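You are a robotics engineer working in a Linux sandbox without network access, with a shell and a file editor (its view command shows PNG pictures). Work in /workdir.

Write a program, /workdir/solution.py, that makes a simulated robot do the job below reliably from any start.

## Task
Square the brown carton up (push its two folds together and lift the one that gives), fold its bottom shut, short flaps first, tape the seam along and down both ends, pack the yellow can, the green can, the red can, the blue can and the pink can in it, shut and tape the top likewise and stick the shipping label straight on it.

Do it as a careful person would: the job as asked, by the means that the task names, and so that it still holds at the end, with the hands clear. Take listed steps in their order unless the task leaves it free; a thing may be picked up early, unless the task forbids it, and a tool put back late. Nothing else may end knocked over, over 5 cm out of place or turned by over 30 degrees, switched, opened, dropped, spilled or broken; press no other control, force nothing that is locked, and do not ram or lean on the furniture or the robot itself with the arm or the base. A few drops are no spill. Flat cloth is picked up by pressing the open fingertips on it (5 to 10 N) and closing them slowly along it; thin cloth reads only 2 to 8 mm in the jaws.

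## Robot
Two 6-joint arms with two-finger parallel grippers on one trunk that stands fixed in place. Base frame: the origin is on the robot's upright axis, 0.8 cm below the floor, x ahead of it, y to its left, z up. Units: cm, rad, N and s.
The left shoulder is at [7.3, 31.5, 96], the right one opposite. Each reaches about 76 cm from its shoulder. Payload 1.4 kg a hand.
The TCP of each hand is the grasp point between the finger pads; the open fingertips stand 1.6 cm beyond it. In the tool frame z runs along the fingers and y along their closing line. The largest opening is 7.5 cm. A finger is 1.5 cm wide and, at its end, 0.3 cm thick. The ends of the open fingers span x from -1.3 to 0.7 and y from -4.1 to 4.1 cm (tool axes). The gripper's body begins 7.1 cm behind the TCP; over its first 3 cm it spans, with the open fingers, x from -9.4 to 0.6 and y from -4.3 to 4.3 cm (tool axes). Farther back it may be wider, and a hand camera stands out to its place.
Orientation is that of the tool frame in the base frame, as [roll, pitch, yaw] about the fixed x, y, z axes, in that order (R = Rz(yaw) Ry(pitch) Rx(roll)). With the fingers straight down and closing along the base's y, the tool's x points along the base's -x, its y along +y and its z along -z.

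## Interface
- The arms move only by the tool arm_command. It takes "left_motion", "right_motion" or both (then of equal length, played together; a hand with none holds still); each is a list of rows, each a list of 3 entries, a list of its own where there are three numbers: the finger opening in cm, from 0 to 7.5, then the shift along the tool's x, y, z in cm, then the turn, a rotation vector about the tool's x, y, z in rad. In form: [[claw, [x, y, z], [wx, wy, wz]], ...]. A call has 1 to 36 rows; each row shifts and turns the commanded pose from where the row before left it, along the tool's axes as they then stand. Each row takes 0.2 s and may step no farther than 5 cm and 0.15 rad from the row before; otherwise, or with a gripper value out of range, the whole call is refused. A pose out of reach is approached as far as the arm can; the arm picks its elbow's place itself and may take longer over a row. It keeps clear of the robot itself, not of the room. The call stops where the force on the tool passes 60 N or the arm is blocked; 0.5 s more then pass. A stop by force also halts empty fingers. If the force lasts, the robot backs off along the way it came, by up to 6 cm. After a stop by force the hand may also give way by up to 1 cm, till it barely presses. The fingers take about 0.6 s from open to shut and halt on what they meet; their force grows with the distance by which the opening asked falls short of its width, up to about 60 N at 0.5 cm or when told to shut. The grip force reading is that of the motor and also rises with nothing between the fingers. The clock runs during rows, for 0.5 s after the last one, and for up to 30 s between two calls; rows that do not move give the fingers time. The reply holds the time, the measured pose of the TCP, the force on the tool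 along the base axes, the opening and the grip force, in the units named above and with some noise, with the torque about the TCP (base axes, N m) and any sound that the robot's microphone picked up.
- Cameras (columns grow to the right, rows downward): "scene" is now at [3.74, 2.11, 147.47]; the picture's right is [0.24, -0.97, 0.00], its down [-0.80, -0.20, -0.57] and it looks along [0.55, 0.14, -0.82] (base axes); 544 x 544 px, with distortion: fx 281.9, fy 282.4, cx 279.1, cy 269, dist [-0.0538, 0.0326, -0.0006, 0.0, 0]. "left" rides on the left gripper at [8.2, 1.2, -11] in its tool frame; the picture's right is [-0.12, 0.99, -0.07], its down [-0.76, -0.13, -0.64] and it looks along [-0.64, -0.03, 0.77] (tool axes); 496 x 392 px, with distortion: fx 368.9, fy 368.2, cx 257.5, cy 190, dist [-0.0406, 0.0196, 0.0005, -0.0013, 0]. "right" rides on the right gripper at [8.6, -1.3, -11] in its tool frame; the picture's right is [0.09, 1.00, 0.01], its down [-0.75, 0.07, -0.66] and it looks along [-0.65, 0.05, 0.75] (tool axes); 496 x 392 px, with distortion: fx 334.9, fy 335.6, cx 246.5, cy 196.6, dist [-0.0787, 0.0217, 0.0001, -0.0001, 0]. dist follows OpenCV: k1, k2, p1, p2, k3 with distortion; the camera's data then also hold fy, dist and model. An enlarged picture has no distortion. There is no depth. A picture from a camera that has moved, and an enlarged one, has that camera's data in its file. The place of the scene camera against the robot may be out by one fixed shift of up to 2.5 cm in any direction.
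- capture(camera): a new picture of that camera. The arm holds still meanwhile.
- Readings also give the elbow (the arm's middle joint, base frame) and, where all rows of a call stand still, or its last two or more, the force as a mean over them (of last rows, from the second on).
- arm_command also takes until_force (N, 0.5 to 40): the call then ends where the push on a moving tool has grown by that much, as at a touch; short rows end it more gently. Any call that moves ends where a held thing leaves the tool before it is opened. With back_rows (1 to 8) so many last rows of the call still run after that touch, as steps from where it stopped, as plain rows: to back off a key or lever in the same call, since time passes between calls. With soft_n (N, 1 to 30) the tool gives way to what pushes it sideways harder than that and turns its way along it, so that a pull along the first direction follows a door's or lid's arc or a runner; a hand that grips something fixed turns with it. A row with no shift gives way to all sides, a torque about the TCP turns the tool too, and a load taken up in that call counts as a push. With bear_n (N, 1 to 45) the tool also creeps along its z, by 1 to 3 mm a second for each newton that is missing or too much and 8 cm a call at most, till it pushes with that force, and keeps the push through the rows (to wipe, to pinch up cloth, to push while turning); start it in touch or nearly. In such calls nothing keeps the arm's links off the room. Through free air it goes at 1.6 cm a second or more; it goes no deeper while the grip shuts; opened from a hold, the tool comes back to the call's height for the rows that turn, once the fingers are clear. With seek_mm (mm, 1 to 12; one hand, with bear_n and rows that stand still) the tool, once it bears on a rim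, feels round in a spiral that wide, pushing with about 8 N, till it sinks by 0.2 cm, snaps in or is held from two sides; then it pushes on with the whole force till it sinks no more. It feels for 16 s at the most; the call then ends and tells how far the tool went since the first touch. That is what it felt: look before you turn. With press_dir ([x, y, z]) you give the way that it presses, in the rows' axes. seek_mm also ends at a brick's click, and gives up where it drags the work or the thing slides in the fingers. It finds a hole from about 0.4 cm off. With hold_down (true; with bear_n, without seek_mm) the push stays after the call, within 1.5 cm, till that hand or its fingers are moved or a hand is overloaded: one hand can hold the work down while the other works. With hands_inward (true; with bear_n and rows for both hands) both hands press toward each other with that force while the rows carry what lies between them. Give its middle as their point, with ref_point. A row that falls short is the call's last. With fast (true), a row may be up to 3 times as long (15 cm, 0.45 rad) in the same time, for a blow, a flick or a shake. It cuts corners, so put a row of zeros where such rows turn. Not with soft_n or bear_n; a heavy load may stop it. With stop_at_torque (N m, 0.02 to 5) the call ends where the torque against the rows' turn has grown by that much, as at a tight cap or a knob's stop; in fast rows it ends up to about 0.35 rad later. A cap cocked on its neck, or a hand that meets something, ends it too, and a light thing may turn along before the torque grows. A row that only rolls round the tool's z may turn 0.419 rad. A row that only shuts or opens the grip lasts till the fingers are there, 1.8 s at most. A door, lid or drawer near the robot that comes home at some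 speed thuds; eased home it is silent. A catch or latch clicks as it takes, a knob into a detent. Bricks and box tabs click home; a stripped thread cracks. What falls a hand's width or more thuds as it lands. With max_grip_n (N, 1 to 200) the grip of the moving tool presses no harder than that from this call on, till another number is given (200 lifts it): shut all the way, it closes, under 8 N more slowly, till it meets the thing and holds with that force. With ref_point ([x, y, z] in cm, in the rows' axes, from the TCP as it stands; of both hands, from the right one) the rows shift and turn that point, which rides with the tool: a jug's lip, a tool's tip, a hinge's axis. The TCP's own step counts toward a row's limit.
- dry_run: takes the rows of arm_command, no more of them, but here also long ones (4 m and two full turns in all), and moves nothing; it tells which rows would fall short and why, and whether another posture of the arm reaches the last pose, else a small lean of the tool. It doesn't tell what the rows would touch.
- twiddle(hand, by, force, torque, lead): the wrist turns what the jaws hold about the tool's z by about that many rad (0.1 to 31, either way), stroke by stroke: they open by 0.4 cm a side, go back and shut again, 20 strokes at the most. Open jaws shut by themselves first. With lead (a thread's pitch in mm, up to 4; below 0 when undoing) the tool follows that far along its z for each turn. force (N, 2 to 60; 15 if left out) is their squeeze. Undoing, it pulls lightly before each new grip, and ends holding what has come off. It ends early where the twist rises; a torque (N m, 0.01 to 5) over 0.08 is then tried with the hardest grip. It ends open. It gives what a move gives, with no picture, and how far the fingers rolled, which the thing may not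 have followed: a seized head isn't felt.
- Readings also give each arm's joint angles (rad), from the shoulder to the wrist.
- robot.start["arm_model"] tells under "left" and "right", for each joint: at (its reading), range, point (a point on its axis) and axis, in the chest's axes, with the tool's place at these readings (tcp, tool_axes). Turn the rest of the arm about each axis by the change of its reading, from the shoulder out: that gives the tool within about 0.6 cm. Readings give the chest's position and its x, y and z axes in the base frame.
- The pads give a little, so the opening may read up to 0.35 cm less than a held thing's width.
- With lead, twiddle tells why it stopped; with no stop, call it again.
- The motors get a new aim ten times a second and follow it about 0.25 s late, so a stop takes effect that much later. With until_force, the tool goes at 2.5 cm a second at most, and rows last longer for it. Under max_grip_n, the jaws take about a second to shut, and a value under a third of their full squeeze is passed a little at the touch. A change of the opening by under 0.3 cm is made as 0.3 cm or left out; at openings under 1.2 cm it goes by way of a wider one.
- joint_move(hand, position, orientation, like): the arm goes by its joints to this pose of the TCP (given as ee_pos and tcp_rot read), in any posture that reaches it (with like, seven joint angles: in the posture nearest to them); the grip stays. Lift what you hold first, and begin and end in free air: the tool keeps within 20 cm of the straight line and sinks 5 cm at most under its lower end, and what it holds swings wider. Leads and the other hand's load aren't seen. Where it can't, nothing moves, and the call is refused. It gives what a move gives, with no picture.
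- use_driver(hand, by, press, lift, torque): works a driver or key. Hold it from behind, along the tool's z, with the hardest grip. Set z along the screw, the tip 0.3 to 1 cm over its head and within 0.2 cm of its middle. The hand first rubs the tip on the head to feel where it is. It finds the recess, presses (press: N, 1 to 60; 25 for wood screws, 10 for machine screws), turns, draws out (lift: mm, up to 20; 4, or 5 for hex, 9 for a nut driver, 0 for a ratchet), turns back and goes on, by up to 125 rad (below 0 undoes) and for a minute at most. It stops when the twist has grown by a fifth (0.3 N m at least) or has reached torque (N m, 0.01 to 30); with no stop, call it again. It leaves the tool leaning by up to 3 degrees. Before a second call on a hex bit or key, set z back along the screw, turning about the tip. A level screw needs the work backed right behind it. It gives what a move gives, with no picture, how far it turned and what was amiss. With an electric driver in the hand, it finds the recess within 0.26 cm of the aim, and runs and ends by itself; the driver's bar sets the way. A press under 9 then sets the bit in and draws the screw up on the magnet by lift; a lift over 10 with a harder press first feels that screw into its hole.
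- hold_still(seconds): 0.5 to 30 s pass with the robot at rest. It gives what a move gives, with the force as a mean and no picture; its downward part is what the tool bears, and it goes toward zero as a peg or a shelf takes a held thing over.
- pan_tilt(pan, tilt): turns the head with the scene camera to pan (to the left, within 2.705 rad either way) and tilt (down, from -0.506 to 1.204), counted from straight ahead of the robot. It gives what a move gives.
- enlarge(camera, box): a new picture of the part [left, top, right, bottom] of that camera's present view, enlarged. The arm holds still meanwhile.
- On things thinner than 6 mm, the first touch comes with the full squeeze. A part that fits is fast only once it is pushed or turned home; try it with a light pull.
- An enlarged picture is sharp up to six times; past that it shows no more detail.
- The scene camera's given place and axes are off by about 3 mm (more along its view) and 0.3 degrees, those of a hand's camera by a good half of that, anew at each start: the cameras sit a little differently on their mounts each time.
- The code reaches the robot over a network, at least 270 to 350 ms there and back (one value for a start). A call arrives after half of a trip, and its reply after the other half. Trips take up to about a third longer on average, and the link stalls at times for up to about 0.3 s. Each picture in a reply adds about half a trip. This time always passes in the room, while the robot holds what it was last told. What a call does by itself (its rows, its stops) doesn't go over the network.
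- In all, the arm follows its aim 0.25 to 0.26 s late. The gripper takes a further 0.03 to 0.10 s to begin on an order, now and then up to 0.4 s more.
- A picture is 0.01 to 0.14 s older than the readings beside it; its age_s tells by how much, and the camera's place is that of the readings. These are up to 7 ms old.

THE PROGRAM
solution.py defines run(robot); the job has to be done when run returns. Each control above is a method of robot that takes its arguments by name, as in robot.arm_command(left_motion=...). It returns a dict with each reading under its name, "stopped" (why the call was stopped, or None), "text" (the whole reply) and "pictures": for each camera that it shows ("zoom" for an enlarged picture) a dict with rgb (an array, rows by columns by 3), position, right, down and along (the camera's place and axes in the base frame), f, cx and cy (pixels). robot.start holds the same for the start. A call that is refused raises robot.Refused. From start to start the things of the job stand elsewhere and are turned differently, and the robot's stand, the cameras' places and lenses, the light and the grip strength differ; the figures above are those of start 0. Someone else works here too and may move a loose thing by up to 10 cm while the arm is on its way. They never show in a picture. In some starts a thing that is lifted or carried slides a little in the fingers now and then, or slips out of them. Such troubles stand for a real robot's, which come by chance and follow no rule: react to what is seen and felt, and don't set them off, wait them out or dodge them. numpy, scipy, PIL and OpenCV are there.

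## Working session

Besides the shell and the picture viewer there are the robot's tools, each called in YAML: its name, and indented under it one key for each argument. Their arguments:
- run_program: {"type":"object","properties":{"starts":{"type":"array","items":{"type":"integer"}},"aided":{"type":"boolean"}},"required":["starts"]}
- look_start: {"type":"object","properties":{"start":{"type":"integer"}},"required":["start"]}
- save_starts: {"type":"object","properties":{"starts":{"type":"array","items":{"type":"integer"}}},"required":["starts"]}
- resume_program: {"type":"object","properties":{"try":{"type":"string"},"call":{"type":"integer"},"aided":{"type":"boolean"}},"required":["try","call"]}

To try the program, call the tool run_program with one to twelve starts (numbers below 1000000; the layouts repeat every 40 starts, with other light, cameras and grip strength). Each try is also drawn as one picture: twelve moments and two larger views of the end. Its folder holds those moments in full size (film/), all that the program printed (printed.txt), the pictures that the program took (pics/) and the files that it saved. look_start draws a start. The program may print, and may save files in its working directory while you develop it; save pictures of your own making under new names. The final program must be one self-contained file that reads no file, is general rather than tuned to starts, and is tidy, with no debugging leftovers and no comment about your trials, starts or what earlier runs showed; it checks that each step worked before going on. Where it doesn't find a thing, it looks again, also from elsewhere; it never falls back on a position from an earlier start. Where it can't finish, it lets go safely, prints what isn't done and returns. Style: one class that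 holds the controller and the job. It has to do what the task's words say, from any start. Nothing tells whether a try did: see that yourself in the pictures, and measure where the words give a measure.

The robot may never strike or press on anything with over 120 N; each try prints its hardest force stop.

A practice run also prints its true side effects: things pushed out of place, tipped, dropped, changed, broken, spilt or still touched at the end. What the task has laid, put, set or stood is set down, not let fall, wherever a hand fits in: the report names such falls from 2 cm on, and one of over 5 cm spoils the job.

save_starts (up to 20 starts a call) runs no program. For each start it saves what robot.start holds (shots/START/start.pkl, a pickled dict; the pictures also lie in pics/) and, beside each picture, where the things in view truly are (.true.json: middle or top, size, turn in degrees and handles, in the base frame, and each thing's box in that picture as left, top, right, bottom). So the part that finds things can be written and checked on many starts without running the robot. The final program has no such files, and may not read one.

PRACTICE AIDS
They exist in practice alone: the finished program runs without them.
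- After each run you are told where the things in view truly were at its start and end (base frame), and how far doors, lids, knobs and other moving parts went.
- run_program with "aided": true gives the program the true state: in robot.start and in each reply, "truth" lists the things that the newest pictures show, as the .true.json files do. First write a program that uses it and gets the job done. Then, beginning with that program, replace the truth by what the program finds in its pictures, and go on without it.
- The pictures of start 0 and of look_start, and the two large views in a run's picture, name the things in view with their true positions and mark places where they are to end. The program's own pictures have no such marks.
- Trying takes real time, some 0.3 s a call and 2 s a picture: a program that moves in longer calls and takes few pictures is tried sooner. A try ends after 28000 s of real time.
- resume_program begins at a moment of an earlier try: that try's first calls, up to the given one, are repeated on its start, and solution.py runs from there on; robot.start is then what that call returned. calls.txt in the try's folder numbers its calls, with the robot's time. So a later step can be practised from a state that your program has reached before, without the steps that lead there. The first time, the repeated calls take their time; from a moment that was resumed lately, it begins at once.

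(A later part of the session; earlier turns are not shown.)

```bash
cd /workdir; python3 -c "
import json,pickle,cv2,numpy as np
ims=[]
for i in range(20):
    d=json.load(open(f'shots/{i}/pics/000_scene.true.json'))
    s=pickle.load(open(f'shots/{i}/start.pkl','rb'))
    print('---',i, s['left_ee_pos'],s['right_ee_pos'],s['head pan, tilt'],s['chest position'])
    for x in d['things']:
        if 'flap' in x['name']: continue
        print('  ',{k:v for k,v in x.items() if k not in ('box','moves','tilt','shut_open')})
    ims.append(s['pictures']['scene']['rgb'][...,::-1])
for k in range(0,20,6):
    g=ims[k:k+6]
    while len(g)<6: g.append(g[0]*0)
    cv2.imwrite(f'/tmp/m{k}.png',np.vstack([np.hstack(g[:3]),np.hstack(g[3:])]))
"
```

```text
--- 0 [19.74, 52.37, 99.3] [26.99, -3.54, 99.49] [0.248, 0.965] [0.01, -0.0, 95.99]
   {'name': 'yellow can', 'centre': [70.8, 23.1, 78.9], 'size': [5.7, 5.7, 8.3], 'yaw': -8.0, 'foot_top_z': [74.8, 83.1]}
   {'name': 'brown carton inside', 'top': [47.7, 11.4, 82.6], 'size': [19.8, 13.8], 'yaw': -113.0}
   {'name': 'green can', 'centre': [45.0, 26.4, 78.9], 'size': [5.7, 5.7, 8.3], 'yaw': 112.0, 'foot_top_z': [74.8, 83.1]}
   {'name': 'red can', 'centre': [62.0, 33.3, 78.9], 'size': [5.7, 5.7, 8.3], 'yaw': -85.0, 'foot_top_z': [74.8, 83.1]}
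   {'name': 'blue can', 'centre': [42.2, 44.9, 78.9], 'size': [5.7, 5.7, 8.3], 'yaw': -5.0, 'foot_top_z': [74.8, 83.1]}
   {'name': 'pink can', 'centre': [60.8, 46.1, 78.9], 'size': [5.7, 5.7, 8.3], 'yaw': 63.0, 'foot_top_z': [74.8, 83.1]}
   {'name': 'brown carton back wall', 'centre': [46.5, -4.4, 75.9], 'axis': [-0.92, 0.39, 0.0], 'pivot': [42.4, -14.0, 75.7], 'now': 178.0}
   {'name': 'brown carton left wall', 'centre': [53.5, 12.2, 75.6], 'axis': [-0.92, 0.39, 0.0], 'pivot': [50.6, 5.3, 75.7], 'now': 2.0}
   {'name': 'red tape gun', 'centre': [47.3, -33.6, 77.7], 'size': [30.7, 12.5, 5.8], 'yaw': -20.0, 'foot_top_z': [74.8, 80.6], 'handles': [[37.9, -32.0, 77.7]]}
--- 1 [19.26, 52.9, 99.45] [27.27, -2.59, 99.51] [0.106, 1.072] [0.0, -0.0, 96.0]
   {'name': 'brown carton', 'centre': [36.1, 5.3, 74.5], 'size': [21.0, 11.1, 0.4], 'yaw': -75.0, 'foot_top_z': [74.4, 74.7]}
   {'name': 'yellow can', 'centre': [44.6, 42.1, 78.8], 'size': [5.4, 5.4, 8.9], 'yaw': 11.0, 'foot_top_z': [74.4, 83.2]}
   {'name': 'brown carton inside', 'top': [31.3, 4.0, 82.2], 'size': [19.8, 13.8], 'yaw': -75.0}
   {'name': 'green can', 'centre': [54.4, 36.8, 78.8], 'size': [5.4, 5.4, 8.9], 'yaw': 45.0, 'foot_top_z': [74.4, 83.2]}
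   {'name': 'red can', 'centre': [36.0, 34.3, 78.8], 'size': [5.4, 5.4, 8.9], 'yaw': -176.0, 'foot_top_z': [74.4, 83.2]}
   {'name': 'blue can', 'centre': [57.5, 14.4, 78.8], 'size': [5.4, 5.4, 8.9], 'yaw': 140.0, 'foot_top_z': [74.4, 83.2]}
   {'name': 'pink can', 'centre': [21.4, 27.7, 78.8], 'size': [5.4, 5.4, 8.9], 'yaw': -117.0, 'foot_top_z': [74.4, 83.2]}
   {'name': 'shipping label', 'centre': [55.8, -27.5, 81.9], 'size': [7.6, 11.4, 0.0], 'yaw': -105.0, 'foot_top_z': [81.8, 82.0]}
   {'name': 'brown carton left wall', 'centre': [35.3, 8.2, 75.2], 'axis': [-0.97, -0.26, 0.0], 'pivot': [37.2, 1.0, 75.3], 'now': 2.0}
   {'name': 'brown carton back wall', 'centre': [39.9, -9.2, 75.5], 'axis': [-0.97, -0.26, 0.0], 'pivot': [42.6, -19.3, 75.3], 'now': 178.0}
--- 2 [30.68, 37.38, 97.81] [33.99, -31.68, 98.03] [-0.658, 1.127] [-0.01, 0.01, 96.0]
   {'name': 'yellow can', 'centre': [35.3, 9.0, 77.7], 'size': [5.3, 5.3, 8.1], 'yaw': 56.0, 'foot_top_z': [73.6, 81.7]}
   {'name': 'brown carton inside', 'top': [27.5, -16.1, 81.4], 'size': [19.8, 13.8], 'yaw': -131.0}
   {'name': 'green can', 'centre': [48.3, 4.4, 77.7], 'size': [5.3, 5.3, 8.1], 'yaw': -50.0, 'foot_top_z': [73.6, 81.7]}
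   {'name': 'red can', 'centre': [57.8, 0.1, 77.7], 'size': [5.3, 5.3, 8.1], 'yaw': -101.0, 'foot_top_z': [73.6, 81.7]}
   {'name': 'blue can', 'centre': [59.4, -13.3, 77.7], 'size': [5.3, 5.3, 8.1], 'yaw': 35.0, 'foot_top_z': [73.6, 81.7]}
   {'name': 'pink can', 'centre': [47.8, -27.7, 77.7], 'size': [5.3, 5.3, 8.1], 'yaw': -63.0, 'foot_top_z': [73.6, 81.7]}
   {'name': 'shipping label', 'centre': [10.2, -61.4, 81.1], 'size': [7.6, 11.4, 0.0], 'yaw': -131.0, 'foot_top_z': [81.0, 81.2]}
   {'name': 'brown carton back wall', 'centre': [21.3, -30.6, 74.7], 'axis': [-0.75, 0.66, 0.0], 'pivot': [14.4, -38.5, 74.5], 'now': 178.0}
   {'name': 'brown carton left wall', 'centre': [33.2, -17.1, 74.4], 'axis': [-0.75, 0.66, 0.0], 'pivot': [28.2, -22.7, 74.5], 'now': 2.0}
   {'name': 'leaflet', 'centre': [54.5, -47.2, 86.8], 'size': [42.0, 19.3, 26.5], 'yaw': -131.0, 'foot_top_z': [73.6, 100.1]}
--- 3 [15.62, 53.86, 101.46] [39.58, -30.21, 88.32] [0.4, 0.867] [0.02, 0.0, 95.97]
   {'name': 'brown carton', 'centre': [39.9, 15.5, 74.3], 'size': [21.0, 11.1, 0.4], 'yaw': -94.0, 'foot_top_z': [74.1, 74.5]}
   {'name': 'yellow can', 'centre': [30.1, 47.1, 78.6], 'size': [5.1, 5.1, 9.0], 'yaw': 27.0, 'foot_top_z': [74.1, 83.1]}
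   {'name': 'brown carton inside', 'top': [34.9, 15.8, 82.0], 'size': [19.8, 13.8], 'yaw': -94.0}
   {'name': 'green can', 'centre': [57.2, 35.0, 78.6], 'size': [5.1, 5.1, 9.0], 'yaw': -155.0, 'foot_top_z': [74.1, 83.1]}
   {'name': 'red can', 'centre': [44.7, 58.0, 78.6], 'size': [5.1, 5.1, 9.0], 'yaw': 126.0, 'foot_top_z': [74.1, 83.1]}
   {'name': 'blue can', 'centre': [54.5, 47.5, 78.6], 'size': [5.1, 5.1, 9.0], 'yaw': -72.0, 'foot_top_z': [74.1, 83.1]}
   {'name': 'pink can', 'centre': [40.9, 37.7, 78.6], 'size': [5.1, 5.1, 9.0], 'yaw': -18.0, 'foot_top_z': [74.1, 83.1]}
   {'name': 'shipping label', 'centre': [64.4, -17.0, 81.6], 'size': [7.6, 11.4, 0.0], 'yaw': -91.0, 'foot_top_z': [81.6, 81.7]}
   {'name': 'red tape gun', 'centre': [46.1, -28.9, 77.0], 'size': [30.7, 12.5, 5.8], 'yaw': -121.0, 'foot_top_z': [74.1, 79.9], 'handles': [[49.5, -20.0, 77.0]]}
   {'name': 'brown carton right wall', 'centre': [38.7, -2.5, 74.6], 'axis': [-1.0, 0.07, 0.0], 'pivot': [39.2, 5.0, 74.5], 'now': 2.0}
   {'name': 'label feeder', 'centre': [67.0, -17.0, 77.9], 'size': [12.0, 11.8, 7.5], 'yaw': -91.0, 'foot_top_z': [74.1, 81.6]}
   {'name': 'brown carton back wall', 'centre': [38.9, 0.5, 75.2], 'axis': [-1.0, 0.07, 0.0], 'pivot': [38.2, -10.0, 75.0], 'now': 178.0}
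--- 4 [21.69, 51.1, 100.02] [27.38, -1.53, 98.1] [0.195, 1.112] [0.0, -0.01, 96.01]
   {'name': 'brown carton', 'centre': [44.4, 3.4, 73.3], 'size': [21.0, 11.1, 0.4], 'yaw': -74.0, 'foot_top_z': [73.2, 73.5]}
   {'name': 'yellow can', 'centre': [65.2, 25.2, 77.4], 'size': [5.4, 5.4, 8.5], 'yaw': 109.0, 'foot_top_z': [73.2, 81.7]}
   {'name': 'brown carton inside', 'top': [39.7, 2.0, 81.0], 'size': [19.8, 13.8], 'yaw': -74.0}
   {'name': 'green can', 'centre': [46.4, 25.7, 77.4], 'size': [5.4, 5.4, 8.5], 'yaw': -167.0, 'foot_top_z': [73.2, 81.7]}
   {'name': 'red can', 'centre': [43.1, 51.0, 77.4], 'size': [5.4, 5.4, 8.5], 'yaw': -74.0, 'foot_top_z': [73.2, 81.7]}
   {'name': 'blue can', 'centre': [43.5, 36.7, 77.4], 'size': [5.4, 5.4, 8.5], 'yaw': 105.0, 'foot_top_z': [73.2, 81.7]}
   {'name': 'pink can', 'centre': [65.1, 2.0, 77.4], 'size': [5.4, 5.4, 8.5], 'yaw': -148.0, 'foot_top_z': [73.2, 81.7]}
   {'name': 'shipping label', 'centre': [59.0, -32.7, 80.7], 'size': [7.6, 11.4, 0.0], 'yaw': -112.0, 'foot_top_z': [80.6, 80.7]}
   {'name': 'brown carton left wall', 'centre': [43.6, 6.3, 74.0], 'axis': [-0.96, -0.28, 0.0], 'pivot': [45.7, -0.9, 74.1], 'now': 2.0}
   {'name': 'brown carton back wall', 'centre': [48.6, -11.0, 74.2], 'axis': [-0.96, -0.28, 0.0], 'pivot': [51.6, -21.1, 74.1], 'now': 178.0}
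--- 5 [29.02, 26.65, 98.64] [29.73, -40.37, 98.43] [0.113, 1.079] [0.0, 0.01, 96.0]
   {'name': 'brown carton', 'centre': [37.8, 4.3, 73.3], 'size': [21.0, 11.1, 0.4], 'yaw': -36.0, 'foot_top_z': [73.1, 73.5]}
   {'name': 'yellow can', 'centre': [59.3, 34.1, 77.7], 'size': [5.0, 5.0, 9.2], 'yaw': -52.0, 'foot_top_z': [73.1, 82.3]}
   {'name': 'brown carton inside', 'top': [34.9, 0.3, 81.0], 'size': [19.8, 13.8], 'yaw': -36.0}
   {'name': 'green can', 'centre': [55.3, 25.5, 77.7], 'size': [5.0, 5.0, 9.2], 'yaw': 121.0, 'foot_top_z': [73.1, 82.3]}
   {'name': 'red can', 'centre': [58.0, 10.5, 77.7], 'size': [5.0, 5.0, 9.2], 'yaw': 145.0, 'foot_top_z': [73.1, 82.3]}
   {'name': 'blue can', 'centre': [32.6, 46.6, 77.7], 'size': [5.0, 5.0, 9.2], 'yaw': -113.0, 'foot_top_z': [73.1, 82.3]}
   {'name': 'pink can', 'centre': [41.3, 21.9, 77.7], 'size': [5.0, 5.0, 9.2], 'yaw': -26.0, 'foot_top_z': [73.1, 82.3]}
   {'name': 'shipping label', 'centre': [50.1, -35.6, 80.6], 'size': [7.6, 11.4, 0.0], 'yaw': -124.0, 'foot_top_z': [80.6, 80.7]}
   {'name': 'red tape gun', 'centre': [31.1, -38.6, 76.0], 'size': [30.7, 12.5, 5.8], 'yaw': -80.0, 'foot_top_z': [73.1, 78.9], 'handles': [[27.9, -29.7, 76.0]]}
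   {'name': 'label feeder', 'centre': [52.2, -37.0, 76.9], 'size': [12.0, 11.8, 7.5], 'yaw': -124.0, 'foot_top_z': [73.1, 80.6]}
   {'name': 'brown carton left wall', 'centre': [35.4, 6.1, 73.9], 'axis': [-0.59, -0.81, 0.0], 'pivot': [41.5, 1.7, 74.0], 'now': 2.0}
--- 6 [29.37, 16.02, 100.17] [26.27, -6.86, 100.18] [0.024, 1.021] [0.03, -0.01, 95.99]
   {'name': 'brown carton', 'centre': [41.2, 3.6, 74.5], 'size': [21.0, 11.1, 0.4], 'yaw': -91.0, 'foot_top_z': [74.3, 74.7]}
   {'name': 'yellow can', 'centre': [44.5, 34.1, 79.1], 'size': [5.7, 5.7, 9.5], 'yaw': -139.0, 'foot_top_z': [74.3, 83.8]}
   {'name': 'brown carton inside', 'top': [36.2, 3.7, 82.2], 'size': [19.8, 13.8], 'yaw': -91.0}
   {'name': 'green can', 'centre': [62.3, 2.8, 79.1], 'size': [5.7, 5.7, 9.5], 'yaw': 131.0, 'foot_top_z': [74.3, 83.8]}
   {'name': 'red can', 'centre': [65.9, 26.8, 79.1], 'size': [5.7, 5.7, 9.5], 'yaw': -118.0, 'foot_top_z': [74.3, 83.8]}
   {'name': 'blue can', 'centre': [65.2, 15.8, 79.1], 'size': [5.7, 5.7, 9.5], 'yaw': -171.0, 'foot_top_z': [74.3, 83.8]}
   {'name': 'pink can', 'centre': [29.1, 25.1, 79.1], 'size': [5.7, 5.7, 9.5], 'yaw': -180.0, 'foot_top_z': [74.3, 83.8]}
   {'name': 'shipping label', 'centre': [57.9, -34.4, 81.9], 'size': [7.6, 11.4, 0.0], 'yaw': -82.0, 'foot_top_z': [81.8, 81.9]}
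   {'name': 'brown carton back wall', 'centre': [40.9, -11.4, 75.4], 'axis': [-1.0, 0.02, 0.0], 'pivot': [40.6, -21.9, 75.2], 'now': 178.0}
   {'name': 'brown carton left wall', 'centre': [41.3, 6.6, 75.2], 'axis': [-1.0, 0.02, 0.0], 'pivot': [41.1, -0.9, 75.3], 'now': 2.0}
--- 7 [16.4, 53.72, 98.66] [27.03, -1.05, 98.81] [0.243, 0.97] [-0.01, -0.0, 96.01]
   {'name': 'yellow can', 'centre': [48.6, 48.5, 77.8], 'size': [5.5, 5.5, 9.3], 'yaw': -160.0, 'foot_top_z': [73.2, 82.5]}
   {'name': 'brown carton inside', 'top': [44.4, 19.8, 81.0], 'size': [19.8, 13.8], 'yaw': -84.0}
   {'name': 'green can', 'centre': [66.0, 38.5, 77.8], 'size': [5.5, 5.5, 9.3], 'yaw': 158.0, 'foot_top_z': [73.2, 82.5]}
   {'name': 'red can', 'centre': [66.9, 28.9, 77.8], 'size': [5.5, 5.5, 9.3], 'yaw': -152.0, 'foot_top_z': [73.2, 82.5]}
   {'name': 'blue can', 'centre': [48.6, 56.9, 77.8], 'size': [5.5, 5.5, 9.3], 'yaw': -87.0, 'foot_top_z': [73.2, 82.5]}
   {'name': 'pink can', 'centre': [63.0, 48.6, 77.8], 'size': [5.5, 5.5, 9.3], 'yaw': 120.0, 'foot_top_z': [73.2, 82.5]}
   {'name': 'brown carton back wall', 'centre': [50.8, 5.4, 74.3], 'axis': [-1.0, -0.1, 0.0], 'pivot': [51.8, -5.1, 74.1], 'now': 178.0}
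   {'name': 'brown carton left wall', 'centre': [49.1, 23.3, 74.0], 'axis': [-1.0, -0.1, 0.0], 'pivot': [49.8, 15.9, 74.1], 'now': 2.0}
   {'name': 'red tape gun', 'centre': [48.3, -24.7, 76.1], 'size': [30.7, 12.5, 5.8], 'yaw': -114.0, 'foot_top_z': [73.2, 79.0], 'handles': [[50.4, -15.4, 76.1]]}
--- 8 [25.64, 29.84, 99.82] [27.37, -0.38, 99.91] [0.061, 1.065] [0.0, 0.01, 96.0]
   {'name': 'brown carton', 'centre': [39.5, 9.0, 75.0], 'size': [21.0, 11.1, 0.4], 'yaw': -89.0, 'foot_top_z': [74.8, 75.1]}
   {'name': 'yellow can', 'centre': [56.9, 37.2, 79.2], 'size': [5.5, 5.5, 8.8], 'yaw': 178.0, 'foot_top_z': [74.8, 83.6]}
   {'name': 'brown carton inside', 'top': [34.6, 9.0, 82.6], 'size': [19.8, 13.8], 'yaw': -89.0}
   {'name': 'green can', 'centre': [24.0, 31.6, 79.2], 'size': [5.5, 5.5, 8.8], 'yaw': 72.0, 'foot_top_z': [74.8, 83.6]}
   {'name': 'red can', 'centre': [33.2, 29.1, 79.2], 'size': [5.5, 5.5, 8.8], 'yaw': 147.0, 'foot_top_z': [74.8, 83.6]}
   {'name': 'blue can', 'centre': [55.2, 23.3, 79.2], 'size': [5.5, 5.5, 8.8], 'yaw': 28.0, 'foot_top_z': [74.8, 83.6]}
   {'name': 'pink can', 'centre': [34.8, 39.0, 79.2], 'size': [5.5, 5.5, 8.8], 'yaw': 38.0, 'foot_top_z': [74.8, 83.6]}
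   {'name': 'brown carton back wall', 'centre': [39.8, -6.0, 75.9], 'axis': [-1.0, -0.02, 0.0], 'pivot': [39.9, -16.5, 75.7], 'now': 178.0}
   {'name': 'brown carton left wall', 'centre': [39.5, 12.0, 75.6], 'axis': [-1.0, -0.02, 0.0], 'pivot': [39.6, 4.5, 75.7], 'now': 2.0}
   {'name': 'red tape gun', 'centre': [34.5, -33.8, 77.7], 'size': [30.7, 12.5, 5.8], 'yaw': -88.0, 'foot_top_z': [74.8, 80.6], 'handles': [[32.4, -24.6, 77.7]]}
--- 9 [21.53, 50.54, 102.47] [26.77, -5.67, 98.67] [0.049, 0.96] [0.01, -0.0, 95.99]
   {'name': 'brown carton', 'centre': [40.6, 2.2, 73.5], 'size': [21.0, 11.1, 0.4], 'yaw': -66.0, 'foot_top_z': [73.3, 73.7]}
   {'name': 'yellow can', 'centre': [50.9, 34.1, 77.8], 'size': [4.9, 4.9, 9.0], 'yaw': -13.0, 'foot_top_z': [73.3, 82.4]}
   {'name': 'brown carton inside', 'top': [36.1, 0.2, 81.2], 'size': [19.8, 13.8], 'yaw': -66.0}
   {'name': 'green can', 'centre': [60.2, 37.1, 77.8], 'size': [4.9, 4.9, 9.0], 'yaw': 149.0, 'foot_top_z': [73.3, 82.4]}
   {'name': 'red can', 'centre': [46.6, 18.8, 77.8], 'size': [4.9, 4.9, 9.0], 'yaw': 171.0, 'foot_top_z': [73.3, 82.4]}
   {'name': 'blue can', 'centre': [63.8, 11.6, 77.8], 'size': [4.9, 4.9, 9.0], 'yaw': -129.0, 'foot_top_z': [73.3, 82.4]}
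   {'name': 'pink can', 'centre': [43.0, 37.8, 77.8], 'size': [4.9, 4.9, 9.0], 'yaw': 167.0, 'foot_top_z': [73.3, 82.4]}
   {'name': 'shipping label', 'centre': [54.3, -33.4, 80.8], 'size': [7.6, 11.4, 0.0], 'yaw': -92.0, 'foot_top_z': [80.8, 80.9]}
   {'name': 'brown carton left wall', 'centre': [39.4, 5.0, 74.2], 'axis': [-0.92, -0.4, 0.0], 'pivot': [42.4, -1.9, 74.2], 'now': 2.0}
   {'name': 'brown carton back wall', 'centre': [46.6, -11.5, 74.4], 'axis': [-0.92, -0.4, 0.0], 'pivot': [50.9, -21.1, 74.2], 'now': 178.0}
--- 10 [26.33, 29.42, 99.1] [27.15, -1.66, 99.27] [0.075, 1.037] [0.0, -0.0, 96.0]
   {'name': 'brown carton', 'centre': [35.3, 6.3, 74.7], 'size': [21.0, 11.1, 0.4], 'yaw': -106.0, 'foot_top_z': [74.5, 74.9]}
   {'name': 'yellow can', 'centre': [48.3, 29.4, 78.7], 'size': [5.6, 5.6, 8.3], 'yaw': -94.0, 'foot_top_z': [74.5, 82.8]}
   {'name': 'brown carton inside', 'top': [30.5, 7.7, 82.4], 'size': [19.8, 13.8], 'yaw': -106.0}
   {'name': 'green can', 'centre': [35.8, 22.8, 78.7], 'size': [5.6, 5.6, 8.3], 'yaw': -119.0, 'foot_top_z': [74.5, 82.8]}
   {'name': 'red can', 'centre': [61.5, 20.9, 78.7], 'size': [5.6, 5.6, 8.3], 'yaw': 72.0, 'foot_top_z': [74.5, 82.8]}
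   {'name': 'blue can', 'centre': [52.0, 38.3, 78.7], 'size': [5.6, 5.6, 8.3], 'yaw': 172.0, 'foot_top_z': [74.5, 82.8]}
   {'name': 'pink can', 'centre': [39.4, 46.6, 78.7], 'size': [5.6, 5.6, 8.3], 'yaw': 101.0, 'foot_top_z': [74.5, 82.8]}
   {'name': 'brown carton back wall', 'centre': [31.0, -8.1, 75.6], 'axis': [-0.96, 0.28, 0.0], 'pivot': [28.0, -18.2, 75.4], 'now': 178.0}
   {'name': 'brown carton left wall', 'centre': [36.1, 9.1, 75.4], 'axis': [-0.96, 0.28, 0.0], 'pivot': [34.0, 1.9, 75.4], 'now': 2.0}
   {'name': 'red tape gun', 'centre': [28.9, -35.2, 77.4], 'size': [30.7, 12.5, 5.8], 'yaw': -87.0, 'foot_top_z': [74.5, 80.3], 'handles': [[26.7, -25.9, 77.4]]}
--- 11 [34.88, 28.18, 97.64] [32.05, -9.67, 97.73] [-0.014, 1.068] [-0.01, -0.01, 96.0]
   {'name': 'brown carton', 'centre': [31.3, 9.9, 73.2], 'size': [21.0, 11.1, 0.4], 'yaw': -74.0, 'foot_top_z': [73.0, 73.4]}
   {'name': 'yellow can', 'centre': [58.6, 5.2, 77.2], 'size': [5.6, 5.6, 8.2], 'yaw': 13.0, 'foot_top_z': [73.0, 81.3]}
   {'name': 'brown carton inside', 'top': [26.5, 8.5, 80.9], 'size': [19.8, 13.8], 'yaw': -74.0}
   {'name': 'green can', 'centre': [59.2, 35.5, 77.2], 'size': [5.6, 5.6, 8.2], 'yaw': 51.0, 'foot_top_z': [73.0, 81.3]}
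   {'name': 'red can', 'centre': [59.4, 19.7, 77.2], 'size': [5.6, 5.6, 8.2], 'yaw': -120.0, 'foot_top_z': [73.0, 81.3]}
   {'name': 'blue can', 'centre': [60.9, -5.7, 77.2], 'size': [5.6, 5.6, 8.2], 'yaw': 31.0, 'foot_top_z': [73.0, 81.3]}
   {'name': 'pink can', 'centre': [40.9, 32.3, 77.2], 'size': [5.6, 5.6, 8.2], 'yaw': -34.0, 'foot_top_z': [73.0, 81.3]}
   {'name': 'shipping label', 'centre': [60.5, -36.2, 80.6], 'size': [7.6, 11.4, 0.0], 'yaw': -74.0, 'foot_top_z': [80.5, 80.6]}
   {'name': 'brown carton back wall', 'centre': [35.4, -4.5, 74.1], 'axis': [-0.96, -0.28, 0.0], 'pivot': [38.4, -14.6, 73.9], 'now': 178.0}
   {'name': 'brown carton left wall', 'centre': [30.4, 12.8, 73.9], 'axis': [-0.96, -0.28, 0.0], 'pivot': [32.5, 5.5, 74.0], 'now': 2.0}
--- 12 [29.86, 34.35, 98.35] [27.15, -1.45, 98.35] [0.134, 1.031] [0.0, 0.0, 96.0]
   {'name': 'brown carton', 'centre': [36.4, 8.4, 74.0], 'size': [21.0, 11.1, 0.4], 'yaw': -97.0, 'foot_top_z': [73.8, 74.2]}
   {'name': 'yellow can', 'centre': [54.5, 35.7, 77.9], 'size': [5.5, 5.5, 8.2], 'yaw': 81.0, 'foot_top_z': [73.8, 82.0]}
   {'name': 'brown carton inside', 'top': [31.5, 9.0, 81.7], 'size': [19.8, 13.8], 'yaw': -97.0}
   {'name': 'green can', 'centre': [38.1, 37.9, 77.9], 'size': [5.5, 5.5, 8.2], 'yaw': -135.0, 'foot_top_z': [73.8, 82.0]}
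   {'name': 'red can', 'centre': [30.1, 40.6, 77.9], 'size': [5.5, 5.5, 8.2], 'yaw': -71.0, 'foot_top_z': [73.8, 82.0]}
   {'name': 'blue can', 'centre': [40.4, 30.1, 77.9], 'size': [5.5, 5.5, 8.2], 'yaw': 77.0, 'foot_top_z': [73.8, 82.0]}
   {'name': 'pink can', 'centre': [30.3, 30.3, 77.9], 'size': [5.5, 5.5, 8.2], 'yaw': -152.0, 'foot_top_z': [73.8, 82.0]}
   {'name': 'brown carton back wall', 'centre': [34.5, -6.5, 74.9], 'axis': [-0.99, 0.12, 0.0], 'pivot': [33.2, -16.9, 74.7], 'now': 178.0}
   {'name': 'brown carton left wall', 'centre': [36.8, 11.4, 74.7], 'axis': [-0.99, 0.12, 0.0], 'pivot': [35.8, 4.0, 74.7], 'now': 2.0}
   {'name': 'red tape gun', 'centre': [32.2, -35.5, 76.7], 'size': [30.7, 12.5, 5.8], 'yaw': -82.0, 'foot_top_z': [73.8, 79.6], 'handles': [[29.2, -26.5, 76.7]]}
--- 13 [15.75, 53.85, 98.64] [39.64, -30.09, 88.33] [0.281, 1.124] [-0.01, -0.01, 96.01]
   {'name': 'brown carton', 'centre': [40.1, 21.6, 74.2], 'size': [21.0, 11.1, 0.4], 'yaw': -94.0, 'foot_top_z': [74.0, 74.4]}
   {'name': 'yellow can', 'centre': [42.9, 51.7, 78.2], 'size': [5.3, 5.3, 8.4], 'yaw': -157.0, 'foot_top_z': [74.0, 82.4]}
   {'name': 'brown carton inside', 'top': [35.2, 22.0, 81.9], 'size': [19.8, 13.8], 'yaw': -94.0}
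   {'name': 'green can', 'centre': [41.1, 39.0, 78.2], 'size': [5.3, 5.3, 8.4], 'yaw': 53.0, 'foot_top_z': [74.0, 82.4]}
   {'name': 'red can', 'centre': [35.0, 47.5, 78.2], 'size': [5.3, 5.3, 8.4], 'yaw': -71.0, 'foot_top_z': [74.0, 82.4]}
   {'name': 'blue can', 'centre': [50.2, 53.8, 78.2], 'size': [5.3, 5.3, 8.4], 'yaw': -177.0, 'foot_top_z': [74.0, 82.4]}
   {'name': 'pink can', 'centre': [53.8, 45.3, 78.2], 'size': [5.3, 5.3, 8.4], 'yaw': 121.0, 'foot_top_z': [74.0, 82.4]}
   {'name': 'shipping label', 'centre': [65.9, -20.9, 81.5], 'size': [7.6, 11.4, 0.0], 'yaw': -66.0, 'foot_top_z': [81.5, 81.6]}
   {'name': 'red tape gun', 'centre': [51.1, -30.4, 76.9], 'size': [30.7, 12.5, 5.8], 'yaw': -101.0, 'foot_top_z': [74.0, 79.8], 'handles': [[51.2, -20.9, 76.9]]}
   {'name': 'label feeder', 'centre': [68.3, -19.8, 77.8], 'size': [12.0, 11.8, 7.5], 'yaw': -66.0, 'foot_top_z': [74.0, 81.5]}
   {'name': 'brown carton back wall', 'centre': [39.0, 6.7, 75.1], 'axis': [-1.0, 0.07, 0.0], 'pivot': [38.2, -3.8, 74.9], 'now': 178.0}
--- 14 [18.53, 52.53, 99.76] [30.99, -37.8, 99.46] [0.15, 0.956] [-0.01, 0.0, 95.99]
   {'name': 'brown carton', 'centre': [49.0, 7.0, 75.0], 'size': [21.0, 11.1, 0.4], 'yaw': -85.0, 'foot_top_z': [74.8, 75.2]}
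   {'name': 'yellow can', 'centre': [49.8, 36.6, 79.2], 'size': [5.7, 5.7, 8.7], 'yaw': 68.0, 'foot_top_z': [74.8, 83.5]}
   {'name': 'brown carton inside', 'top': [44.1, 6.6, 82.7], 'size': [19.8, 13.8], 'yaw': -85.0}
   {'name': 'green can', 'centre': [34.9, 44.8, 79.2], 'size': [5.7, 5.7, 8.7], 'yaw': -22.0, 'foot_top_z': [74.8, 83.5]}
   {'name': 'red can', 'centre': [54.7, 22.9, 79.2], 'size': [5.7, 5.7, 8.7], 'yaw': -141.0, 'foot_top_z': [74.8, 83.5]}
   {'name': 'blue can', 'centre': [22.3, 40.4, 79.2], 'size': [5.7, 5.7, 8.7], 'yaw': -94.0, 'foot_top_z': [74.8, 83.5]}
   {'name': 'pink can', 'centre': [31.1, 25.6, 79.2], 'size': [5.7, 5.7, 8.7], 'yaw': 150.0, 'foot_top_z': [74.8, 83.5]}
   {'name': 'shipping label', 'centre': [50.2, -36.9, 82.3], 'size': [7.6, 11.4, 0.0], 'yaw': -90.0, 'foot_top_z': [82.3, 82.4]}
   {'name': 'red tape gun', 'centre': [33.2, -34.5, 77.7], 'size': [30.7, 12.5, 5.8], 'yaw': -94.0, 'foot_top_z': [74.8, 80.6], 'handles': [[32.1, -25.1, 77.7]]}
   {'name': 'label feeder', 'centre': [52.8, -36.9, 78.6], 'size': [12.0, 11.8, 7.5], 'yaw': -90.0, 'foot_top_z': [74.8, 82.3]}
   {'name': 'brown carton right wall', 'centre': [50.5, -11.0, 75.3], 'axis': [-1.0, -0.08, 0.0], 'pivot': [49.9, -3.5, 75.2], 'now': 2.0}
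   {'name': 'brown carton back wall', 'centre': [50.3, -8.0, 75.9], 'axis': [-1.0, -0.08, 0.0], 'pivot': [51.1, -18.4, 75.7], 'now': 178.0}
--- 15 [24.61, 47.23, 103.28] [25.56, -9.45, 102.7] [-0.072, 0.932] [-0.0, -0.0, 96.0]
   {'name': 'brown carton', 'centre': [40.0, -1.0, 74.8], 'size': [21.0, 11.1, 0.4], 'yaw': -80.0, 'foot_top_z': [74.6, 75.0]}
   {'name': 'yellow can', 'centre': [64.1, 26.9, 78.9], 'size': [5.7, 5.7, 8.4], 'yaw': 140.0, 'foot_top_z': [74.6, 83.1]}
   {'name': 'brown carton inside', 'top': [35.1, -1.9, 82.5], 'size': [19.8, 13.8], 'yaw': -80.0}
   {'name': 'green can', 'centre': [34.7, 19.1, 78.9], 'size': [5.7, 5.7, 8.4], 'yaw': 94.0, 'foot_top_z': [74.6, 83.1]}
   {'name': 'red can', 'centre': [68.6, 0.0, 78.9], 'size': [5.7, 5.7, 8.4], 'yaw': -40.0, 'foot_top_z': [74.6, 83.1]}
   {'name': 'blue can', 'centre': [55.4, 17.2, 78.9], 'size': [5.7, 5.7, 8.4], 'yaw': -127.0, 'foot_top_z': [74.6, 83.1]}
   {'name': 'pink can', 'centre': [64.1, 14.2, 78.9], 'size': [5.7, 5.7, 8.4], 'yaw': 118.0, 'foot_top_z': [74.6, 83.1]}
   {'name': 'shipping label', 'centre': [67.0, -41.3, 82.2], 'size': [7.6, 11.4, 0.0], 'yaw': -83.0, 'foot_top_z': [82.1, 82.2]}
   {'name': 'brown carton left wall', 'centre': [39.4, 2.0, 75.5], 'axis': [-0.98, -0.18, 0.0], 'pivot': [40.8, -5.4, 75.6], 'now': 2.0}
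   {'name': 'brown carton back wall', 'centre': [42.7, -15.7, 75.7], 'axis': [-0.98, -0.18, 0.0], 'pivot': [44.6, -26.0, 75.5], 'now': 178.0}
--- 16 [30.05, 33.87, 99.68] [27.25, -0.38, 99.68] [0.223, 0.955] [-0.01, 0.01, 95.99]
   {'name': 'brown carton', 'centre': [49.9, 18.9, 75.0], 'size': [21.0, 11.1, 0.4], 'yaw': -84.0, 'foot_top_z': [74.8, 75.2]}
   {'name': 'yellow can', 'centre': [31.2, 44.3, 79.1], 'size': [5.7, 5.7, 8.5], 'yaw': 76.0, 'foot_top_z': [74.8, 83.3]}
   {'name': 'brown carton inside', 'top': [45.0, 18.4, 82.7], 'size': [19.8, 13.8], 'yaw': -84.0}
   {'name': 'green can', 'centre': [47.8, 35.2, 79.1], 'size': [5.7, 5.7, 8.5], 'yaw': 11.0, 'foot_top_z': [74.8, 83.3]}
   {'name': 'red can', 'centre': [67.5, 46.1, 79.1], 'size': [5.7, 5.7, 8.5], 'yaw': 113.0, 'foot_top_z': [74.8, 83.3]}
   {'name': 'blue can', 'centre': [65.7, 28.0, 79.1], 'size': [5.7, 5.7, 8.5], 'yaw': -128.0, 'foot_top_z': [74.8, 83.3]}
   {'name': 'pink can', 'centre': [44.9, 42.0, 79.1], 'size': [5.7, 5.7, 8.5], 'yaw': 171.0, 'foot_top_z': [74.8, 83.3]}
   {'name': 'shipping label', 'centre': [66.8, -25.0, 82.4], 'size': [7.6, 11.4, 0.0], 'yaw': -84.0, 'foot_top_z': [82.3, 82.4]}
   {'name': 'brown carton left wall', 'centre': [49.6, 21.9, 75.7], 'axis': [-0.99, -0.11, 0.0], 'pivot': [50.4, 14.4, 75.8], 'now': 2.0}
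   {'name': 'brown carton back wall', 'centre': [51.5, 4.0, 75.9], 'axis': [-0.99, -0.11, 0.0], 'pivot': [52.7, -6.4, 75.7], 'now': 178.0}
   {'name': 'red tape gun', 'centre': [49.7, -25.0, 77.7], 'size': [30.7, 12.5, 5.8], 'yaw': -112.0, 'foot_top_z': [74.8, 80.6], 'handles': [[51.6, -15.7, 77.7]]}
--- 17 [29.68, 25.93, 102.15] [31.01, -36.96, 98.99] [0.243, 1.101] [-0.01, -0.01, 96.01]
   {'name': 'brown carton', 'centre': [41.4, 14.9, 73.7], 'size': [21.0, 11.1, 0.4], 'yaw': -66.0, 'foot_top_z': [73.6, 73.9]}
   {'name': 'yellow can', 'centre': [30.0, 31.1, 78.3], 'size': [5.5, 5.5, 9.4], 'yaw': 98.0, 'foot_top_z': [73.6, 83.0]}
   {'name': 'brown carton inside', 'top': [36.8, 13.0, 81.4], 'size': [19.8, 13.8], 'yaw': -66.0}
   {'name': 'green can', 'centre': [62.9, 29.4, 78.3], 'size': [5.5, 5.5, 9.4], 'yaw': 171.0, 'foot_top_z': [73.6, 83.0]}
   {'name': 'red can', 'centre': [47.0, 51.2, 78.3], 'size': [5.5, 5.5, 9.4], 'yaw': 102.0, 'foot_top_z': [73.6, 83.0]}
   {'name': 'blue can', 'centre': [37.6, 34.3, 78.3], 'size': [5.5, 5.5, 9.4], 'yaw': -157.0, 'foot_top_z': [73.6, 83.0]}
   {'name': 'pink can', 'centre': [64.2, 17.7, 78.3], 'size': [5.5, 5.5, 9.4], 'yaw': -7.0, 'foot_top_z': [73.6, 83.0]}
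   {'name': 'shipping label', 'centre': [65.8, -20.0, 81.1], 'size': [7.6, 11.4, 0.0], 'yaw': -125.0, 'foot_top_z': [81.0, 81.1]}
   {'name': 'red tape gun', 'centre': [42.2, -34.0, 76.5], 'size': [30.7, 12.5, 5.8], 'yaw': -89.0, 'foot_top_z': [73.6, 79.4], 'handles': [[40.3, -24.7, 76.5]]}
   {'name': 'brown carton left wall', 'centre': [40.2, 17.7, 74.4], 'axis': [-0.92, -0.4, 0.0], 'pivot': [43.2, 10.8, 74.5], 'now': 2.0}
   {'name': 'brown carton back wall', 'centre': [47.4, 1.2, 74.6], 'axis': [-0.92, -0.4, 0.0], 'pivot': [51.6, -8.4, 74.5], 'now': 178.0}
--- 18 [22.31, 50.69, 100.7] [29.21, -41.41, 97.87] [-0.033, 0.97] [0.02, 0.0, 96.0]
   {'name': 'brown carton', 'centre': [42.5, 0.7, 73.6], 'size': [21.0, 11.1, 0.4], 'yaw': -96.0, 'foot_top_z': [73.4, 73.8]}
   {'name': 'yellow can', 'centre': [58.5, 15.8, 77.7], 'size': [5.4, 5.4, 8.5], 'yaw': 12.0, 'foot_top_z': [73.4, 81.9]}
   {'name': 'brown carton inside', 'top': [37.6, 1.2, 81.3], 'size': [19.8, 13.8], 'yaw': -96.0}
   {'name': 'green can', 'centre': [29.7, 30.5, 77.7], 'size': [5.4, 5.4, 8.5], 'yaw': 168.0, 'foot_top_z': [73.4, 81.9]}
   {'name': 'red can', 'centre': [50.8, 28.5, 77.7], 'size': [5.4, 5.4, 8.5], 'yaw': -164.0, 'foot_top_z': [73.4, 81.9]}
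   {'name': 'blue can', 'centre': [43.2, 36.8, 77.7], 'size': [5.4, 5.4, 8.5], 'yaw': 90.0, 'foot_top_z': [73.4, 81.9]}
   {'name': 'pink can', 'centre': [58.2, 24.2, 77.7], 'size': [5.4, 5.4, 8.5], 'yaw': -165.0, 'foot_top_z': [73.4, 81.9]}
   {'name': 'shipping label', 'centre': [49.8, -45.8, 80.9], 'size': [7.6, 11.4, 0.0], 'yaw': -96.0, 'foot_top_z': [80.9, 81.0]}
   {'name': 'red tape gun', 'centre': [33.6, -42.0, 76.3], 'size': [30.7, 12.5, 5.8], 'yaw': -100.0, 'foot_top_z': [73.4, 79.2], 'handles': [[33.5, -32.5, 76.3]]}
   {'name': 'label feeder', 'centre': [52.3, -46.0, 77.2], 'size': [12.0, 11.8, 7.5], 'yaw': -96.0, 'foot_top_z': [73.4, 80.9]}
   {'name': 'brown carton right wall', 'centre': [40.7, -17.2, 73.9], 'axis': [-0.99, 0.1, 0.0], 'pivot': [41.4, -9.7, 73.8], 'now': 2.0}
   {'name': 'brown carton back wall', 'centre': [41.0, -14.2, 74.5], 'axis': [-0.99, 0.1, 0.0], 'pivot': [39.9, -24.6, 74.3], 'now': 178.0}
--- 19 [32.52, 22.56, 99.4] [29.86, -40.02, 99.22] [-0.072, 1.122] [0.0, -0.03, 95.99]
   {'name': 'brown carton', 'centre': [45.9, 1.6, 74.5], 'size': [21.0, 11.1, 0.4], 'yaw': -95.0, 'foot_top_z': [74.3, 74.6]}
   {'name': 'yellow can', 'centre': [52.4, 33.9, 78.7], 'size': [5.1, 5.1, 8.8], 'yaw': 72.0, 'foot_top_z': [74.3, 83.1]}
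   {'name': 'brown carton inside', 'top': [41.0, 2.0, 82.1], 'size': [19.8, 13.8], 'yaw': -95.0}
   {'name': 'green can', 'centre': [39.0, 21.6, 78.7], 'size': [5.1, 5.1, 8.8], 'yaw': -72.0, 'foot_top_z': [74.3, 83.1]}
   {'name': 'red can', 'centre': [26.9, 20.3, 78.7], 'size': [5.1, 5.1, 8.8], 'yaw': 88.0, 'foot_top_z': [74.3, 83.1]}
   {'name': 'blue can', 'centre': [26.4, 32.4, 78.7], 'size': [5.1, 5.1, 8.8], 'yaw': 17.0, 'foot_top_z': [74.3, 83.1]}
   {'name': 'pink can', 'centre': [41.0, 28.8, 78.7], 'size': [5.1, 5.1, 8.8], 'yaw': -141.0, 'foot_top_z': [74.3, 83.1]}
   {'name': 'shipping label', 'centre': [45.3, -37.5, 81.8], 'size': [7.6, 11.4, 0.0], 'yaw': -120.0, 'foot_top_z': [81.7, 81.9]}
   {'name': 'red tape gun', 'centre': [24.7, -37.5, 77.2], 'size': [30.7, 12.5, 5.8], 'yaw': -88.0, 'foot_top_z': [74.3, 80.1], 'handles': [[22.7, -28.2, 77.2]]}
   {'name': 'label feeder', 'centre': [47.6, -38.8, 78.0], 'size': [12.0, 11.8, 7.5], 'yaw': -120.0, 'foot_top_z': [74.3, 81.8]}
   {'name': 'brown carton left wall', 'centre': [46.2, 4.6, 75.1], 'axis': [-1.0, 0.09, 0.0], 'pivot': [45.5, -2.9, 75.2], 'now': 2.0}
   {'name': 'brown carton right wall', 'centre': [44.2, -16.4, 74.7], 'axis': [-1.0, 0.09, 0.0], 'pivot': [44.9, -8.9, 74.6], 'now': 2.0}
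```

View /tmp/m0.png

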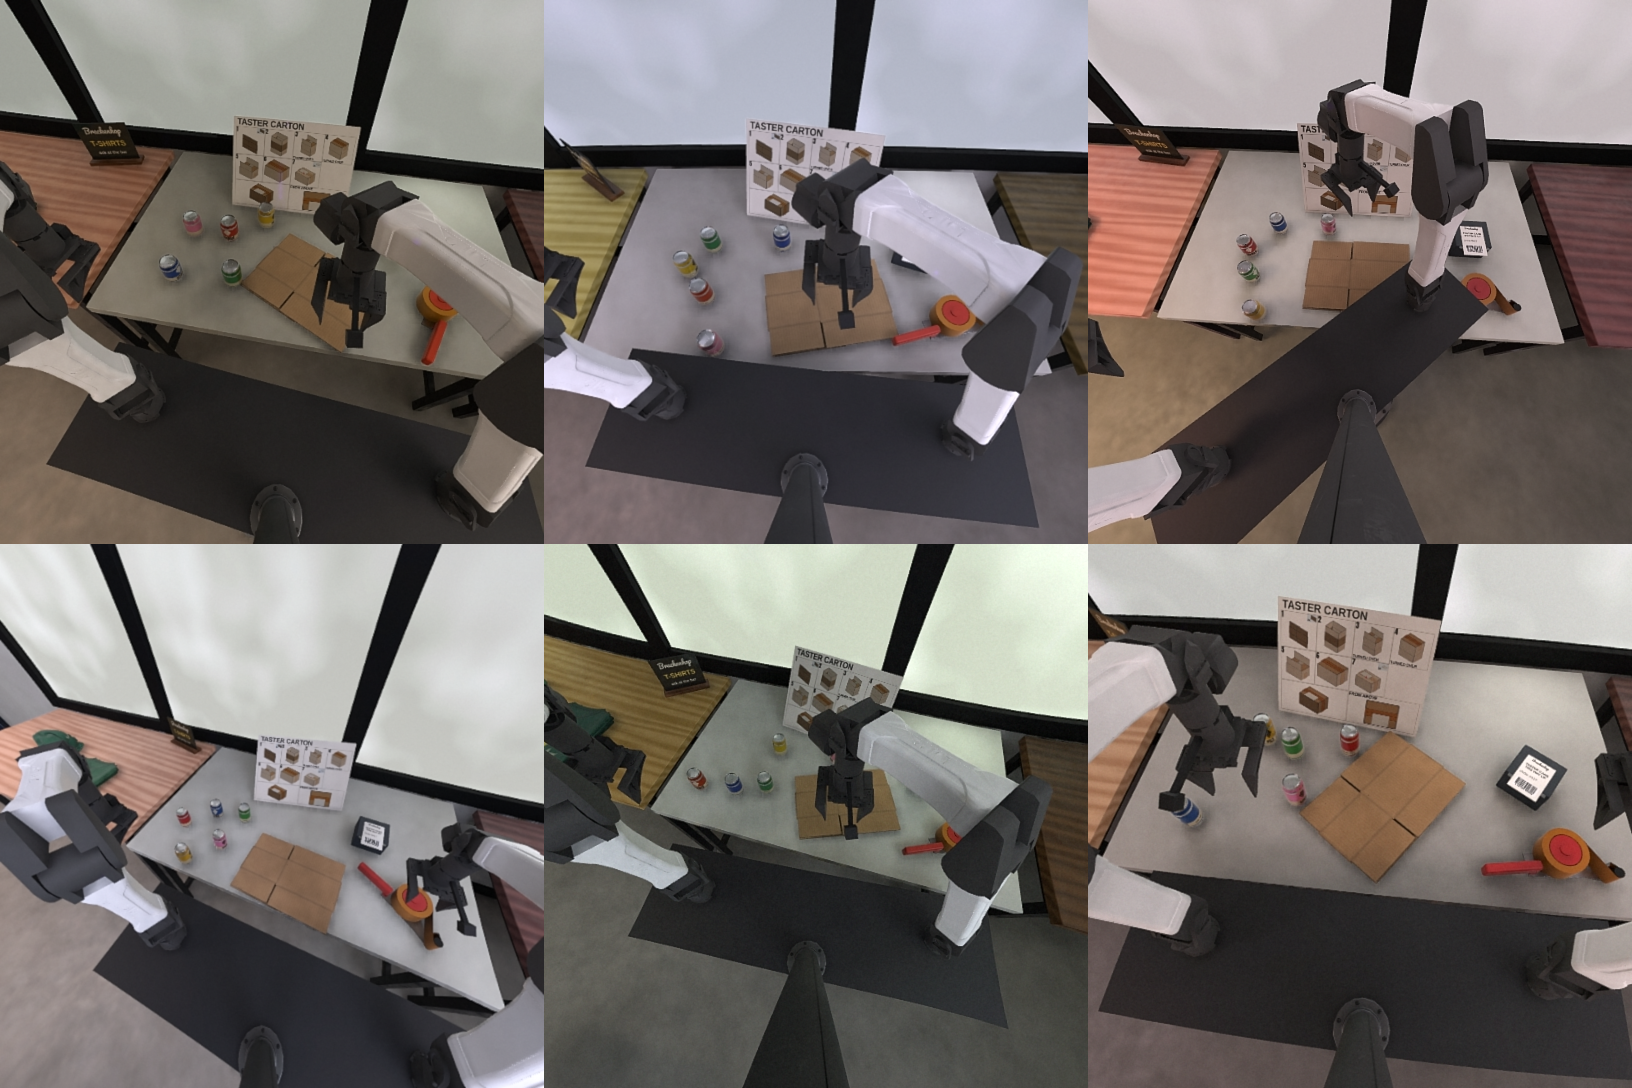

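```bash
cd /workdir; cat > solution.py <<'E'
import numpy as np
def run(robot):
    print([a for a in dir(robot) if not a.startswith('_')])
    for box in ([180,40,370,200],[380,260,544,370],[400,190,490,280],[200,180,390,350],[140,150,290,280]):
        r=robot.enlarge(camera='scene',box=box)
        print({k:v for k,v in r['pictures']['zoom'].items() if k!='rgb'}, r['pictures']['zoom']['rgb'].shape)
    print(r['text'])
    print(r.keys())
    r=robot.arm_command(right_motion=[[7.5,[0,0,-1],[0,0,0]]])
    print(r['text']); print(r.keys(), r['pictures'].keys())
    r=robot.dry_run(right_motion=[[7.5,[-80,0,0],[0,0,0]]])
    print(r['text']); print(r.keys())
    r=robot.capture(camera='scene')
    for t in r['truth']: print(t)
E
```

```text
(no output)
```

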